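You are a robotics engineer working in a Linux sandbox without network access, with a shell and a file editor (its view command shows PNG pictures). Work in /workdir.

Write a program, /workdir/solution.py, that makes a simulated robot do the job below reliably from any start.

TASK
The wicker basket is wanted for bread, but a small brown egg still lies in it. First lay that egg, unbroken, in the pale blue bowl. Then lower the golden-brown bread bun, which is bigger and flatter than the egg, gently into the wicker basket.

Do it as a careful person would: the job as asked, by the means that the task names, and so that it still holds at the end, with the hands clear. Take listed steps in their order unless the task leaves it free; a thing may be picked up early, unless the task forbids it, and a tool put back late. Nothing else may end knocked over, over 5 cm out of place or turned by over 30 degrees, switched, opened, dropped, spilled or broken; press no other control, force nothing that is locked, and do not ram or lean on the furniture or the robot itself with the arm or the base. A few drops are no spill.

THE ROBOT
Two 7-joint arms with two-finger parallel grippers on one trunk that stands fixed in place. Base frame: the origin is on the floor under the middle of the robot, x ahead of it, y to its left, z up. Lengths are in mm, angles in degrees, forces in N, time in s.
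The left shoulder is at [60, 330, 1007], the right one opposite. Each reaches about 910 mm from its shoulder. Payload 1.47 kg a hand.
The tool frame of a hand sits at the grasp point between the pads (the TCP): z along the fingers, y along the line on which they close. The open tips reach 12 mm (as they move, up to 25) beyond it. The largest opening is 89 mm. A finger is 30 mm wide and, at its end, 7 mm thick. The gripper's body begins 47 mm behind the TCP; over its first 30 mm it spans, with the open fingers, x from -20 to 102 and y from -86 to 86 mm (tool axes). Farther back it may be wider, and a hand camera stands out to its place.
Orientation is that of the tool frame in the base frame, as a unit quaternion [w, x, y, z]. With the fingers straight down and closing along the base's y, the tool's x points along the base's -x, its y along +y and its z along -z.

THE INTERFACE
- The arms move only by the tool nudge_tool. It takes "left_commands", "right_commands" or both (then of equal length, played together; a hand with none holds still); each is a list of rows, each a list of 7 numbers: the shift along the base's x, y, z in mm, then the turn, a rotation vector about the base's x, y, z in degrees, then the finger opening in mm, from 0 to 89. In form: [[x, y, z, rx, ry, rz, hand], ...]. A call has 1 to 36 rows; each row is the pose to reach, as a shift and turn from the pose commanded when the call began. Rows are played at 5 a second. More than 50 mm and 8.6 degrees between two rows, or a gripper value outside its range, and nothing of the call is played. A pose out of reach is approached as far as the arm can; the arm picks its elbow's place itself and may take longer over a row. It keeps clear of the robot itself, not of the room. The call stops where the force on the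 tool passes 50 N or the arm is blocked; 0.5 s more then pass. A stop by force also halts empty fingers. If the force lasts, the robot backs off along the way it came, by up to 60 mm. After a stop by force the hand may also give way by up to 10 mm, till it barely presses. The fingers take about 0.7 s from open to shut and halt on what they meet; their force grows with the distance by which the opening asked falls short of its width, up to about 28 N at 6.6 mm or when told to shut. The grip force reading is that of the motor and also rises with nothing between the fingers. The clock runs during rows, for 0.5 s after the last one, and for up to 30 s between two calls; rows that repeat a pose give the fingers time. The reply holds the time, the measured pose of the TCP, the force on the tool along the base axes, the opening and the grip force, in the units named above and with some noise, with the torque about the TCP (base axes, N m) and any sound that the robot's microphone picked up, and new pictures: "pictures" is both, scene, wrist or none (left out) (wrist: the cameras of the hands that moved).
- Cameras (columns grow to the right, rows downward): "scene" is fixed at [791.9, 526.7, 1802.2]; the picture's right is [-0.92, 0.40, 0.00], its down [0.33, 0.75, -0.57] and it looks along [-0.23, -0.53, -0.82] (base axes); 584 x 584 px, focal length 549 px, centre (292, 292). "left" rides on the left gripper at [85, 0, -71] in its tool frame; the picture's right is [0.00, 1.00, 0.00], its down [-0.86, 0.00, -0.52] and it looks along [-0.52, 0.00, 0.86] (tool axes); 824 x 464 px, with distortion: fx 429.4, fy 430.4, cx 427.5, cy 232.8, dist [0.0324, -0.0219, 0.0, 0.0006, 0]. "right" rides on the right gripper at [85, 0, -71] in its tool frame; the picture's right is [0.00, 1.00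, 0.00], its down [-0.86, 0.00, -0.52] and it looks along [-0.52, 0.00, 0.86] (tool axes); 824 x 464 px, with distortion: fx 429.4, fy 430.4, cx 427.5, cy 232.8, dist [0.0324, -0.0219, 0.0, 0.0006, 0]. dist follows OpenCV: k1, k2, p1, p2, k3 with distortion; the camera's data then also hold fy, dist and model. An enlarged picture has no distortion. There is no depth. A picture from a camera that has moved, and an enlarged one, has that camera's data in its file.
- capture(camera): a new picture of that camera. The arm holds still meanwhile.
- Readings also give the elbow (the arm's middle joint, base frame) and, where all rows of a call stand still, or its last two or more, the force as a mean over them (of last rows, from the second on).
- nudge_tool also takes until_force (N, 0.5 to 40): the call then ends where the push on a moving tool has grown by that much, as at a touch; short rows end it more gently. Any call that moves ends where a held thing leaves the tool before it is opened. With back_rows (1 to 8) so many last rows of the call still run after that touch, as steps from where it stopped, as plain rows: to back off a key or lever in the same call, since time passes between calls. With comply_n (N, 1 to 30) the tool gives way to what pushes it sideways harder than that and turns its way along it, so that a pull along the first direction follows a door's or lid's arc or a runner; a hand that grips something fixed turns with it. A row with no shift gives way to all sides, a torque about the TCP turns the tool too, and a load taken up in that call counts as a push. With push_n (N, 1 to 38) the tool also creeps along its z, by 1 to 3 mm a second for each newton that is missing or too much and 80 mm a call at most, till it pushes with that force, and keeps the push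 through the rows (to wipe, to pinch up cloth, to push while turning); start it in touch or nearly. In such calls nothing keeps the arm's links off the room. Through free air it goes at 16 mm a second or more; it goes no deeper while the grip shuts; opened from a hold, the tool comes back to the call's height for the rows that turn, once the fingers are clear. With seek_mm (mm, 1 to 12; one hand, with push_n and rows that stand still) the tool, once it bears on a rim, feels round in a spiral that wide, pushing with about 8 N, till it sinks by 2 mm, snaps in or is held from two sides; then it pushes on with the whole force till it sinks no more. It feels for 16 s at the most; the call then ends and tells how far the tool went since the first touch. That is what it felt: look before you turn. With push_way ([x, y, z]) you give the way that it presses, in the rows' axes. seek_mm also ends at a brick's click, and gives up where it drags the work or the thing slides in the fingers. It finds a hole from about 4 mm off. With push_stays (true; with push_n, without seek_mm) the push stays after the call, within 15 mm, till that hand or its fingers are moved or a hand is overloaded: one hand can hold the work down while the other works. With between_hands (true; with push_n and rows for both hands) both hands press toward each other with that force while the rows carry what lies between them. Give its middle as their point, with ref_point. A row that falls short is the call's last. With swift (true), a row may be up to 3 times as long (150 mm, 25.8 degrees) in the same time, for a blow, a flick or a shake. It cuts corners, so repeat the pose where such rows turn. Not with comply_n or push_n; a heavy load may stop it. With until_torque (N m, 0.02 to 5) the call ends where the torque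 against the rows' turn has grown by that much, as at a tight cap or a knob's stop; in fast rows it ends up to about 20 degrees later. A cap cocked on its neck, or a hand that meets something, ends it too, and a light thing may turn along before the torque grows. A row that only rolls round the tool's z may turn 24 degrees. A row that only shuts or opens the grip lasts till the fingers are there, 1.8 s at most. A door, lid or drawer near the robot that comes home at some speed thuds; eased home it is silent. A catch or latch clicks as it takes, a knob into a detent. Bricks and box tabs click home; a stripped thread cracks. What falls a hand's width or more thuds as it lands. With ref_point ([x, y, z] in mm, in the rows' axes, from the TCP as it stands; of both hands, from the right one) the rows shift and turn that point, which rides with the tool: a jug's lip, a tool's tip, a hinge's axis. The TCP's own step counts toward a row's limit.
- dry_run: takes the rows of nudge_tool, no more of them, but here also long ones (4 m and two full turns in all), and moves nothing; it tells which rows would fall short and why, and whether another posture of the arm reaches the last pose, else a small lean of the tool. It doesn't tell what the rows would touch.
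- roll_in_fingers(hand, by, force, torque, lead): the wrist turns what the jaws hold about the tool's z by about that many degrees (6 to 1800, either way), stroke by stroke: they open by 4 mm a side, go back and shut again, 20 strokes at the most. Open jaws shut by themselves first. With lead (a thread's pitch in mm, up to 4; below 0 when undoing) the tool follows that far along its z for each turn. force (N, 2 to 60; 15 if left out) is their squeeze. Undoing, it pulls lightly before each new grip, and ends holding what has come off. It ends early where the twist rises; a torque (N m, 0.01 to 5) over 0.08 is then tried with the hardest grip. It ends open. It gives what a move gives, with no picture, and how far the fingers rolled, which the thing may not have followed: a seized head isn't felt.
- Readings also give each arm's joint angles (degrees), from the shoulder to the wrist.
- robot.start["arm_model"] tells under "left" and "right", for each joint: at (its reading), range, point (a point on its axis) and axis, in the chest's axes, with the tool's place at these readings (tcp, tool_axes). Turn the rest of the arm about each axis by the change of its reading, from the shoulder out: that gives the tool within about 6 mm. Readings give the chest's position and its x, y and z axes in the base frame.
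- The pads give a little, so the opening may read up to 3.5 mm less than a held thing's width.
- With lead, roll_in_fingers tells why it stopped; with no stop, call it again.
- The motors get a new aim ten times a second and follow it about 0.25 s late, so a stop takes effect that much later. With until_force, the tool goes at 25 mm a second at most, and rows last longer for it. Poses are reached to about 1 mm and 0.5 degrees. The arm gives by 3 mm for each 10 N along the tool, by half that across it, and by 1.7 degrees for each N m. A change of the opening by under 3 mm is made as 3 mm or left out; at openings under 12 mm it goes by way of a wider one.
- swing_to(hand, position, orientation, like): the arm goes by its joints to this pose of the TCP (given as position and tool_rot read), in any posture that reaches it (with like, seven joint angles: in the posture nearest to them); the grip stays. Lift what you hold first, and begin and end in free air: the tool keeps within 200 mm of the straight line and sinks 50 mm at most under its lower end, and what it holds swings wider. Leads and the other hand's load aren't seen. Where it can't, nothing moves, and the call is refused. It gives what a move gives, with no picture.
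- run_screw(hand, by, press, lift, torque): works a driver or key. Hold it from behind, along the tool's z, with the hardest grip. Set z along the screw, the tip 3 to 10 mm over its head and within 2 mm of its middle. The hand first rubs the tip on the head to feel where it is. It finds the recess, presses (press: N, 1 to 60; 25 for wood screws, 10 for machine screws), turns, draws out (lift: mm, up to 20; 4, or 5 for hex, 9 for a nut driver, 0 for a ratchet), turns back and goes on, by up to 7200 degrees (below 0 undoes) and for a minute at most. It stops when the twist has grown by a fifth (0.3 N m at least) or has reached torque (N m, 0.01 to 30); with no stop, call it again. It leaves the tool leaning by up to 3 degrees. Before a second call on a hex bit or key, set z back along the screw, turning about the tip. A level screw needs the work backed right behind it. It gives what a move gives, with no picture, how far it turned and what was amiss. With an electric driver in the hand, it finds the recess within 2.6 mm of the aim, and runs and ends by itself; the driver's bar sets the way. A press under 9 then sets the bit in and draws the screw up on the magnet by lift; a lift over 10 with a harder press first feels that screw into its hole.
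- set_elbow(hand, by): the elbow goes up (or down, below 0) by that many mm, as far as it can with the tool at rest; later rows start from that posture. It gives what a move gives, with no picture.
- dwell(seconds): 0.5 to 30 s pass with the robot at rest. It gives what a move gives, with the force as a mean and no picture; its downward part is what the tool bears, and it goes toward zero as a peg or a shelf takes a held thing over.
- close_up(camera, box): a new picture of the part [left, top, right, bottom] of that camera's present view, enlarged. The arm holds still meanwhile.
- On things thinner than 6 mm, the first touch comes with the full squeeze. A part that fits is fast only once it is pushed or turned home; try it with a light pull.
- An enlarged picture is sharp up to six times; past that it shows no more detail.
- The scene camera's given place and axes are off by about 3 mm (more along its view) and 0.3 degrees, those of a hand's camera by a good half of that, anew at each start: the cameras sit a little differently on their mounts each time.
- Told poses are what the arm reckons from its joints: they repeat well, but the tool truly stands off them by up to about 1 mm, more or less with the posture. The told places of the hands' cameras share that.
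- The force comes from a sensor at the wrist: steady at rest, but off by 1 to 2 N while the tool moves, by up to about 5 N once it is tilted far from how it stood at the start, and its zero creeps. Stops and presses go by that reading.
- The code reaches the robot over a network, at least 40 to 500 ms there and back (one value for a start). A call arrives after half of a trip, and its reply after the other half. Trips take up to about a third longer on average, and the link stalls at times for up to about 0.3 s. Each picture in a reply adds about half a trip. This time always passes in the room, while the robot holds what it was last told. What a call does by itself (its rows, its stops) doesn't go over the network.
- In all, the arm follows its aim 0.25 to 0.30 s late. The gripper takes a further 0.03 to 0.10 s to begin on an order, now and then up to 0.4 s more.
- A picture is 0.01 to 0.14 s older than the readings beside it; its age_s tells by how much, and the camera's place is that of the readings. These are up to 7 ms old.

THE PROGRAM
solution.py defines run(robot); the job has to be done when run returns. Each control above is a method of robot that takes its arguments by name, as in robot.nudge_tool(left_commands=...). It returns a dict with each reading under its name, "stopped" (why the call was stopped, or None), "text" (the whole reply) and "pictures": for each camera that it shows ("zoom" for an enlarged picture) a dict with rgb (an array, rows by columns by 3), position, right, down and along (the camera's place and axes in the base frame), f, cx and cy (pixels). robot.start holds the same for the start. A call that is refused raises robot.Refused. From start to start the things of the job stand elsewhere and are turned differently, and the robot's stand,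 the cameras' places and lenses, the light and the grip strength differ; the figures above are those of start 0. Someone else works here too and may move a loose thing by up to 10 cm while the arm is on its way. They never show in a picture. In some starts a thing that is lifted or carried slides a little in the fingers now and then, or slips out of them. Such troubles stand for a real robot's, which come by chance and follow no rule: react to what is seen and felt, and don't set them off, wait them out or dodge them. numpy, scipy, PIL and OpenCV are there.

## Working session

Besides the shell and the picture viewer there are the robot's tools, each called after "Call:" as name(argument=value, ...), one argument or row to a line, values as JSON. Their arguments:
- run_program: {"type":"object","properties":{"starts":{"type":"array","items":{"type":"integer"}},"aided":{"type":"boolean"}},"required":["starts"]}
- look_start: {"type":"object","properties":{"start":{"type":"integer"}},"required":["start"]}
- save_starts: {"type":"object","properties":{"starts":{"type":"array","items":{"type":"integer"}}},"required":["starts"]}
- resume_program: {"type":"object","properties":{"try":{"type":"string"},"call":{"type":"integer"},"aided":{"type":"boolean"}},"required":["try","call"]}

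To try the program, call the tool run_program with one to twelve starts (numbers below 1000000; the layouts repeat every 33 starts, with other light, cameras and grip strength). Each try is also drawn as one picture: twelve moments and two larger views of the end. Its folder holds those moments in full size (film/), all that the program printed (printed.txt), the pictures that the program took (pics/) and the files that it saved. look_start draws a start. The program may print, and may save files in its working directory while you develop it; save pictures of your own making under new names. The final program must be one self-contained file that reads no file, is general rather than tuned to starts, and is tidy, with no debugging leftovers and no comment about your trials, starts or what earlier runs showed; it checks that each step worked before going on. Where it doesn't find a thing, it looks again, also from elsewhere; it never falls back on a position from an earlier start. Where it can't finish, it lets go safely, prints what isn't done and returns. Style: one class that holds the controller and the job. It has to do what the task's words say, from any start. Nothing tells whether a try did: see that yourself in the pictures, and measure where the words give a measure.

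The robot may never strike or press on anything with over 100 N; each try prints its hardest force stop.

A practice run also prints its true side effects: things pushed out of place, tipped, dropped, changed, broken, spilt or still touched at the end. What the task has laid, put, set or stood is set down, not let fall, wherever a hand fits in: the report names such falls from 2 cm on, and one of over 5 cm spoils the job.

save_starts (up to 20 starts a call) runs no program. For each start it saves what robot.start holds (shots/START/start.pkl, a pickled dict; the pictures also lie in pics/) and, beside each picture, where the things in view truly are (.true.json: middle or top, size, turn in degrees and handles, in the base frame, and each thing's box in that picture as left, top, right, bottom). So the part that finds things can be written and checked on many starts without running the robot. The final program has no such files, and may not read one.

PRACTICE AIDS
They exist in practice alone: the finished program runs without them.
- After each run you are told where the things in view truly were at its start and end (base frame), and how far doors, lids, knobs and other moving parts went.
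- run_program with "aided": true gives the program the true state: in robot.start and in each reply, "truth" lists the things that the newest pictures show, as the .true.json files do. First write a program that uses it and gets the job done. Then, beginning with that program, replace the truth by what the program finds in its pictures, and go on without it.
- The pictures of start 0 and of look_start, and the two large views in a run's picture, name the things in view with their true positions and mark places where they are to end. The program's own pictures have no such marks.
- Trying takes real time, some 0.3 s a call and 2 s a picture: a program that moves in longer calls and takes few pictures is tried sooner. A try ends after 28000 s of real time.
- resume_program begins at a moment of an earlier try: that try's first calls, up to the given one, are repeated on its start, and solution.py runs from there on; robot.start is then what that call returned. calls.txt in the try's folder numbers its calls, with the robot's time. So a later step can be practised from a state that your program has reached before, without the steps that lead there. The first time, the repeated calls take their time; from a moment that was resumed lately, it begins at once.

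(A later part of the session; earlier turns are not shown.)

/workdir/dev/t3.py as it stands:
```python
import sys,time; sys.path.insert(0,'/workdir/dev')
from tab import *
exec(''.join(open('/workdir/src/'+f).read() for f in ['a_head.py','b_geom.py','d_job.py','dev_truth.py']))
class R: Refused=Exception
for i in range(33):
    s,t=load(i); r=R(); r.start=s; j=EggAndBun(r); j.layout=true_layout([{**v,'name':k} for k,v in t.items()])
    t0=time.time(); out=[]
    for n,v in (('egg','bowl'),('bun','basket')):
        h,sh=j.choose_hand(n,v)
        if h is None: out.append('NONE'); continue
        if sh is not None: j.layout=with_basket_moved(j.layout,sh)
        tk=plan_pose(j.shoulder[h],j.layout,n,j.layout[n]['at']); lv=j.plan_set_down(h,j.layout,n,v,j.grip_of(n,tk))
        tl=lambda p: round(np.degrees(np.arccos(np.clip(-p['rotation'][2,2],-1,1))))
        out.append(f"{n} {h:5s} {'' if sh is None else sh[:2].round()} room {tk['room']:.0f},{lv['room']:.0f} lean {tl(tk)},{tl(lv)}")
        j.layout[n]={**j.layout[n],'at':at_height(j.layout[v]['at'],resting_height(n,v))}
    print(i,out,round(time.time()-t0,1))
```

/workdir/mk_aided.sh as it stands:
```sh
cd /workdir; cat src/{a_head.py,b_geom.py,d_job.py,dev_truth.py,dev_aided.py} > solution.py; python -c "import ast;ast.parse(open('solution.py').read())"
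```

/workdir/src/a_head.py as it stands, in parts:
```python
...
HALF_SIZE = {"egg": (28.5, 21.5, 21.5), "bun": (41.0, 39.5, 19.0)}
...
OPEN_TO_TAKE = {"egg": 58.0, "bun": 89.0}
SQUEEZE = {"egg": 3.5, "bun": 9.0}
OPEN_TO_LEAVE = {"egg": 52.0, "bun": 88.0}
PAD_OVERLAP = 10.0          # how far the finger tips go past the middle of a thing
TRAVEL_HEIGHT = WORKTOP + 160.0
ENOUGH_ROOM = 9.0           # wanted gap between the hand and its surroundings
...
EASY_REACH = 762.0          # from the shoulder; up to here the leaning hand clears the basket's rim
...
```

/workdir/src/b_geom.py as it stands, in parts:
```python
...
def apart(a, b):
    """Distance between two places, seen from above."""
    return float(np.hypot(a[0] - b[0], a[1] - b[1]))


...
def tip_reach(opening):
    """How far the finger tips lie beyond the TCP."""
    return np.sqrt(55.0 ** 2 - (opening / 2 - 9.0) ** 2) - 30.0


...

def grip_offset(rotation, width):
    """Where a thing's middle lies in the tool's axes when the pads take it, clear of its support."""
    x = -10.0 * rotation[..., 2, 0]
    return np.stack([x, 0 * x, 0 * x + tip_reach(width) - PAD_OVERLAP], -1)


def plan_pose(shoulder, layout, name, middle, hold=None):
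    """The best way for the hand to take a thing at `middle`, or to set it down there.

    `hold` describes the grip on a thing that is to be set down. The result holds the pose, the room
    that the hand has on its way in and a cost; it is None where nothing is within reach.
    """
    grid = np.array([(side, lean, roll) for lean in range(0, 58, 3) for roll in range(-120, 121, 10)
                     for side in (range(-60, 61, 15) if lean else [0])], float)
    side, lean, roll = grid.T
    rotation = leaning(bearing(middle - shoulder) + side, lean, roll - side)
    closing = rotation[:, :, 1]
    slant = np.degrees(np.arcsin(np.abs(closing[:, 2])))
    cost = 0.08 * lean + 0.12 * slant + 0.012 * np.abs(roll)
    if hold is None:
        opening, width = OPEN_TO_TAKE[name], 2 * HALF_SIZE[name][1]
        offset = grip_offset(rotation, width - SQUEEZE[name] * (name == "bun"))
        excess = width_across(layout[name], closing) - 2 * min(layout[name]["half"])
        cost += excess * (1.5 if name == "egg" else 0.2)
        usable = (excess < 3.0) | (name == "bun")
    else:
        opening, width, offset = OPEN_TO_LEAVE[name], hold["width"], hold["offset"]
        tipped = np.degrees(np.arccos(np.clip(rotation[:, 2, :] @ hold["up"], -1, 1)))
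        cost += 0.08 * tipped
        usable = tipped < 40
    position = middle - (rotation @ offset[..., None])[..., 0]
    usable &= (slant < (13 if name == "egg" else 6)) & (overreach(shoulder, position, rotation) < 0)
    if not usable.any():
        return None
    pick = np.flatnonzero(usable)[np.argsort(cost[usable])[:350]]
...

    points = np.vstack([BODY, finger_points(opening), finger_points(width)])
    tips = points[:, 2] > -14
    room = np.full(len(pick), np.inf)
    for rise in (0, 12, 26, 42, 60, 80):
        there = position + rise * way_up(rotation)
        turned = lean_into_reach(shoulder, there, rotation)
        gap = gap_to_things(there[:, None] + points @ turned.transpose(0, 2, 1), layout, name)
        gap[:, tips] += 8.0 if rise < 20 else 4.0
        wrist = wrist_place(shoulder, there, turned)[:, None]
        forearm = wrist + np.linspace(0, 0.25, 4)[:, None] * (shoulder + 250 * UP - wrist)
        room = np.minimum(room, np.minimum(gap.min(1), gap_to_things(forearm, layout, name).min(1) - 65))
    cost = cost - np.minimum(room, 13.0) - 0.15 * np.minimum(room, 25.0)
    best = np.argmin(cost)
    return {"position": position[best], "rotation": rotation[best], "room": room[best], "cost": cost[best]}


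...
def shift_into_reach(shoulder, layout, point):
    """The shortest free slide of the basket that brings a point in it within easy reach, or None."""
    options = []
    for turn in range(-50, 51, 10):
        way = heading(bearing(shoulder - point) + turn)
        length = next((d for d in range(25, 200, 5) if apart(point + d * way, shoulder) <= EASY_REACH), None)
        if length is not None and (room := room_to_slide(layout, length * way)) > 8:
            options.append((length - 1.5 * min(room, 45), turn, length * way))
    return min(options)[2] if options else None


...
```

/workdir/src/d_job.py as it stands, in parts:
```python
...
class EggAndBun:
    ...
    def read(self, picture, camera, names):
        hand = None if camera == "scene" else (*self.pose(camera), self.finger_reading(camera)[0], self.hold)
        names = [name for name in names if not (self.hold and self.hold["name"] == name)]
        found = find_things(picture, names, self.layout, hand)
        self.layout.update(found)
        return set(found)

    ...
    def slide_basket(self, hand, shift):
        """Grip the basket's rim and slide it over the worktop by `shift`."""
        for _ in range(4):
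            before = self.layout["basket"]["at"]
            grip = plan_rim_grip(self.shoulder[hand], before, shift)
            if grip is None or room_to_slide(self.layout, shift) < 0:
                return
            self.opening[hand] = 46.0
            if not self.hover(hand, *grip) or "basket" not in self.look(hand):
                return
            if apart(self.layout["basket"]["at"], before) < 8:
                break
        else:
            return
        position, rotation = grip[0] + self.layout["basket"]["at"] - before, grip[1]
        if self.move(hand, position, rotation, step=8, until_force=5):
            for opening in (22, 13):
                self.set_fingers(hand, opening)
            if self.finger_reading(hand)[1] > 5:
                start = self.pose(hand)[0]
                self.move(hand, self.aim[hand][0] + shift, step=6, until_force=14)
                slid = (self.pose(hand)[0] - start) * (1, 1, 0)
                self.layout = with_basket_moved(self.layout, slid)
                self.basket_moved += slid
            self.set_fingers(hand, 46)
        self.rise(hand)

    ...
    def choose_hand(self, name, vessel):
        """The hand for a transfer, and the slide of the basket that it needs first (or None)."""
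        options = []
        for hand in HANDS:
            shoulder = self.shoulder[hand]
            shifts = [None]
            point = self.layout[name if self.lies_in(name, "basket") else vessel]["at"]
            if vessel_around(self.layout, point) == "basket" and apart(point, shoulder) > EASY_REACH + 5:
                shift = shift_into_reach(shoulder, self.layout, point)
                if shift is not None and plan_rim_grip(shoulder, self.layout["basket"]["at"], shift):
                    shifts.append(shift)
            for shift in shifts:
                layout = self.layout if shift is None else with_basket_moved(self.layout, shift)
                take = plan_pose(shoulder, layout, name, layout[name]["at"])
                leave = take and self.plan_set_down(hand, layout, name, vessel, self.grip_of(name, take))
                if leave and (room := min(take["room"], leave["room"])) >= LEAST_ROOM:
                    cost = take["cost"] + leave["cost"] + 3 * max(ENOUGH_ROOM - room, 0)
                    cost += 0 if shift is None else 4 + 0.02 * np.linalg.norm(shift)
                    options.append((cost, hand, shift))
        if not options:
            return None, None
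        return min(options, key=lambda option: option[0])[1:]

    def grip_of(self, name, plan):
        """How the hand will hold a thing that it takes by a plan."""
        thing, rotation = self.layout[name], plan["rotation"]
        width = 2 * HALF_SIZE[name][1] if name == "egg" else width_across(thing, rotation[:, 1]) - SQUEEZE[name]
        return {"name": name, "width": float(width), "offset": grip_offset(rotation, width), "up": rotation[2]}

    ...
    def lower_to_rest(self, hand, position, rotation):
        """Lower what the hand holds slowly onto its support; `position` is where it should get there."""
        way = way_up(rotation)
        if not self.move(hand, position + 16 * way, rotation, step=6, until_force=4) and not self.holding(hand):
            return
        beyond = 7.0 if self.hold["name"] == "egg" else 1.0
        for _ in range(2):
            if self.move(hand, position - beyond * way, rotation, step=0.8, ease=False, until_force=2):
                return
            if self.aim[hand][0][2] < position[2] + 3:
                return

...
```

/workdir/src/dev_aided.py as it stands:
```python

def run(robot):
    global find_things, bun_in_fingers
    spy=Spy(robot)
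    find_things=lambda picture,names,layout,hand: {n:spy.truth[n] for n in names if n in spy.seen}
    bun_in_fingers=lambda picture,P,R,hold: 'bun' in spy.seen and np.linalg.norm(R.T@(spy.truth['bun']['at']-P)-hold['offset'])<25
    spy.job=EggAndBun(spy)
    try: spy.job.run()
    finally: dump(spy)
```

View /workdir/dev/a.png

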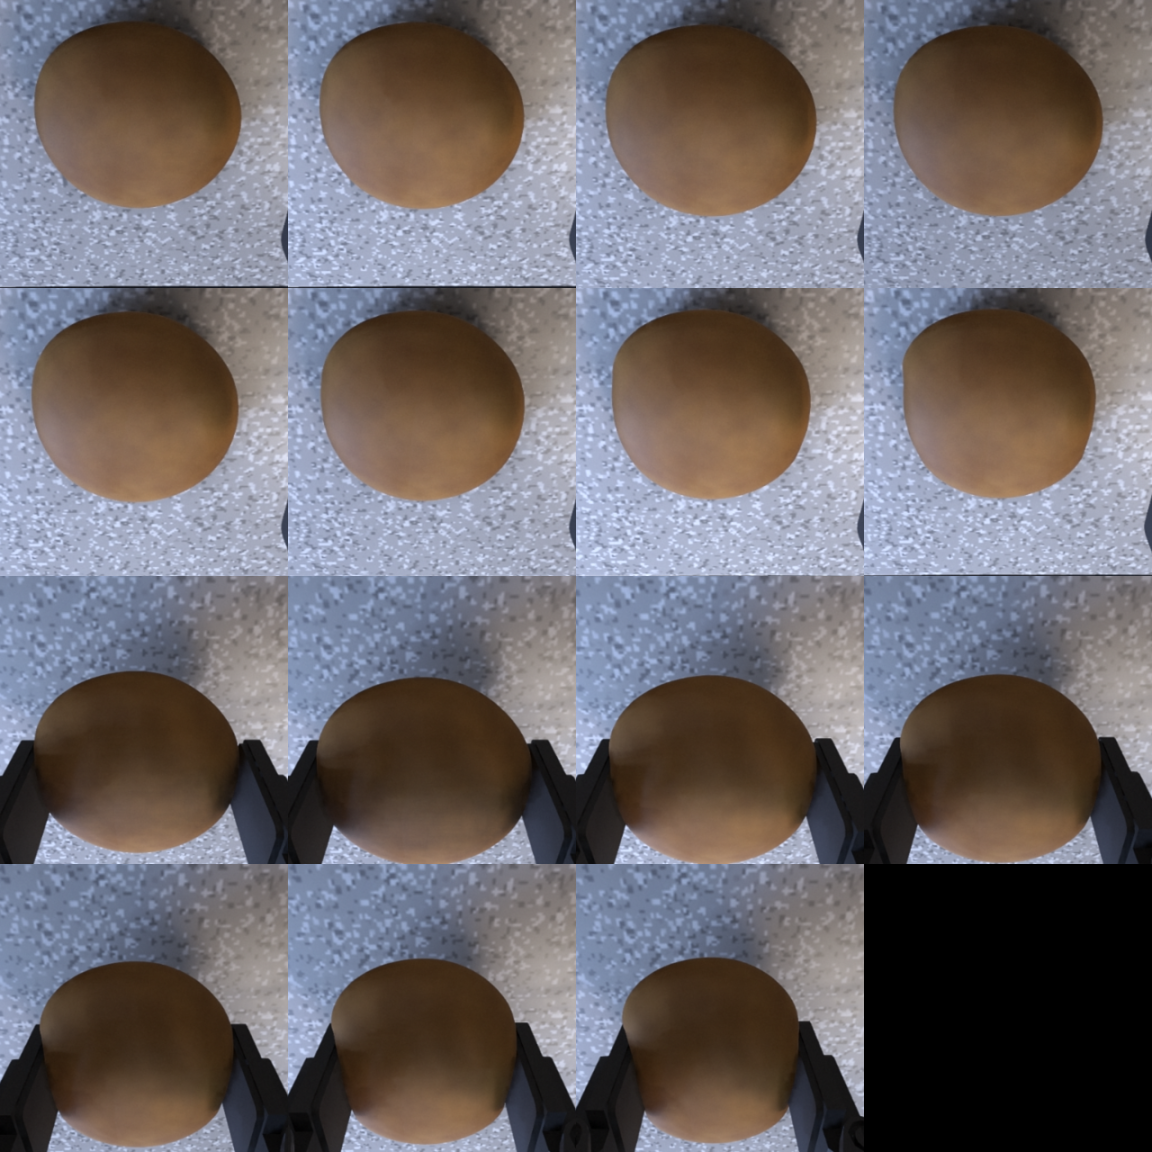

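```bash
cd /workdir; python - <<'E'
p='src/a_head.py'; s=open(p).read()
s=s.replace('''SQUEEZE = {"egg": 3.5, "bun": 9.0}''','''SQUEEZE = {"egg": 3.5, "bun": 12.0}''')
s=s.replace('''PAD_OVERLAP = 10.0          # how far the finger tips go past the middle of a thing
''','''SAG = {"egg": 0.0, "bun": 5.0}          # how far a thing sinks in the fingers once it is lifted
TIP_GAP = {"egg": 9.0, "bun": 4.0}      # how high the finger tips stay over a thing's support
''')
open(p,'w').write(s)
p='src/b_geom.py'; s=open(p).read()
a=s.index('def grip_offset'); b=s.index('def plan_pose')
s=s[:a]+'''def grip_offset(name, rotation, width):
    """Where a thing's middle lies in the tool's axes when the pads reach as far round it as they may."""
    rise_x, rise_y, sink = np.abs(np.moveaxis(rotation[..., 2, :], -1, 0))
    x = -10.0 * rotation[..., 2, 0]
    corner = (16 - np.abs(x)) * rise_x + (width / 2 + 7) * rise_y
    overlap = np.clip((HALF_SIZE[name][2] - TIP_GAP[name] - corner) / sink, 10.0, 15.0)
    return np.stack([x, 0 * x, tip_reach(width) - overlap], -1)


'''+s[b:]
s=s.replace('''        opening, width = OPEN_TO_TAKE[name], 2 * HALF_SIZE[name][1]
        offset = grip_offset(rotation, width - SQUEEZE[name] * (name == "bun"))
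''','''        opening, width = OPEN_TO_TAKE[name], 2 * HALF_SIZE[name][1] - SQUEEZE[name] * (name == "bun")
        offset = grip_offset(name, rotation, width)
''')
s=s.replace('''opening, width, offset = OPEN_TO_LEAVE[name], hold["width"], hold["offset"]''','''opening, width, offset = OPEN_TO_LEAVE[name], hold["width"], hold["offset"] + (0, 0, SAG[name])''')
s=s.replace('''gap[:, tips] += 8.0 if rise < 20 else 4.0''','''gap[:, tips] += 9.0 if rise < 20 else 4.0''')
s=s.replace('''if apart(point + d * way, shoulder) <= EASY_REACH), None)''','''if apart(point + d * way, shoulder) < EASY_REACH - 6), None)''')
open(p,'w').write(s)
p='src/d_job.py'; s=open(p).read()
s=s.replace("grip_offset(rotation, width)","grip_offset(name, rotation, width)")
s=s.replace("for opening in (22, 13):","for opening in (22, 9):")
s=s.replace("cost += 0 if shift is None else 4 + 0.02","cost += 0 if shift is None else 6 + 0.02")
s=s.replace('''beyond = 7.0 if self.hold["name"] == "egg" else 1.0''','''beyond = 7.0 if self.hold["name"] == "egg" else 3.0''')
open(p,'w').write(s)
p='src/dev_aided.py'; s=open(p).read()
open(p,'w').write(s)
E
python dev/t3.py; bash mk_aided.sh
```

```text
0 ['egg right  room 12,16 lean 12,0', 'bun left   room 13,16 lean 9,9'] 1.0
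1 ['egg right  room 12,16 lean 12,0', 'bun left   room 13,16 lean 0,9'] 1.1
2 ['egg right  room 12,16 lean 15,0', 'bun left   room 13,12 lean 15,21'] 0.9
3 ['egg right  room 11,16 lean 12,0', 'bun right  room 13,16 lean 18,9'] 1.2
4 ['egg right  room 11,15 lean 18,0', 'bun left   room 13,16 lean 0,9'] 1.1
5 ['egg right  room 13,16 lean 12,0', 'bun left   room 13,16 lean 6,9'] 1.0
6 ['egg right  room 11,15 lean 18,0', 'bun left   room 13,12 lean 18,21'] 0.8
7 ['egg right [-80. -83.] room 11,16 lean 18,3', 'bun right  room 13,14 lean 9,15'] 1.3
8 ['egg right  room 14,16 lean 9,0', 'bun left   room 13,16 lean 0,9'] 1.1
9 ['egg right  room 14,16 lean 12,0', 'bun left   room 13,16 lean 0,9'] 1.1
10 ['egg right  room 14,16 lean 12,6', 'bun left   room 13,14 lean 36,18'] 0.8
11 ['egg right  room 14,16 lean 12,0', 'bun left   room 13,16 lean 0,9'] 1.1
12 ['egg right  room 12,13 lean 15,30', 'bun left   room 13,11 lean 3,21'] 0.8
13 ['egg right  room 12,16 lean 15,0', 'bun right  room 13,17 lean 36,9'] 1.1
14 ['egg right  room 12,16 lean 12,0', 'bun right  room 13,15 lean 57,18'] 0.9
15 ['egg right  room 12,16 lean 12,0', 'bun right  room 13,17 lean 33,9'] 1.1
16 ['egg right  room 13,16 lean 12,6', 'bun left   room 13,15 lean 0,12'] 1.0
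17 ['egg right [-78. -18.] room 11,16 lean 18,3', 'bun right  room 13,15 lean 24,15'] 1.4
18 ['egg left   room 10,15 lean 15,21', 'bun left   room 13,16 lean 0,9'] 1.2
19 ['egg right [-45.  -0.] room 11,17 lean 18,9', 'bun left  [-56.  32.] room 13,14 lean 12,15'] 1.1
20 ['egg right  room 8,16 lean 21,6', 'bun left  [-74.  60.] room 13,15 lean 45,15'] 0.9
21 ['egg right  room 12,16 lean 12,0', 'bun right  room 13,16 lean 0,9'] 1.2
22 ['egg right  room 13,16 lean 12,0', 'bun left   room 13,15 lean 18,12'] 0.8
23 ['egg right  room 14,16 lean 12,0', 'bun right  room 13,16 lean 6,9'] 1.0
24 ['egg right  room 13,15 lean 12,9', 'bun left   room 13,16 lean 0,9'] 0.9
25 ['egg right [-38. -13.] room 11,15 lean 18,0', 'bun left   room 13,15 lean 0,12'] 0.9
26 ['egg right  room 13,16 lean 12,0', 'bun left   room 13,16 lean 6,9'] 1.0
27 ['egg right  room 12,16 lean 15,15', 'bun left   room 13,12 lean 24,21'] 0.9
28 ['egg right [-96. -28.] room 11,16 lean 18,18', 'bun left   room 13,14 lean 27,18'] 0.8
29 ['egg right  room 12,16 lean 15,0', 'bun left   room 13,13 lean 0,18'] 1.0
30 ['egg right  room 11,15 lean 18,0', 'bun left   room 13,14 lean 27,18'] 0.8
31 ['egg right  room 13,16 lean 6,0', 'bun left   room 13,16 lean 0,9'] 1.0
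32 ['egg right  room 12,16 lean 12,0', 'bun right  room 13,15 lean 54,15'] 0.9
```

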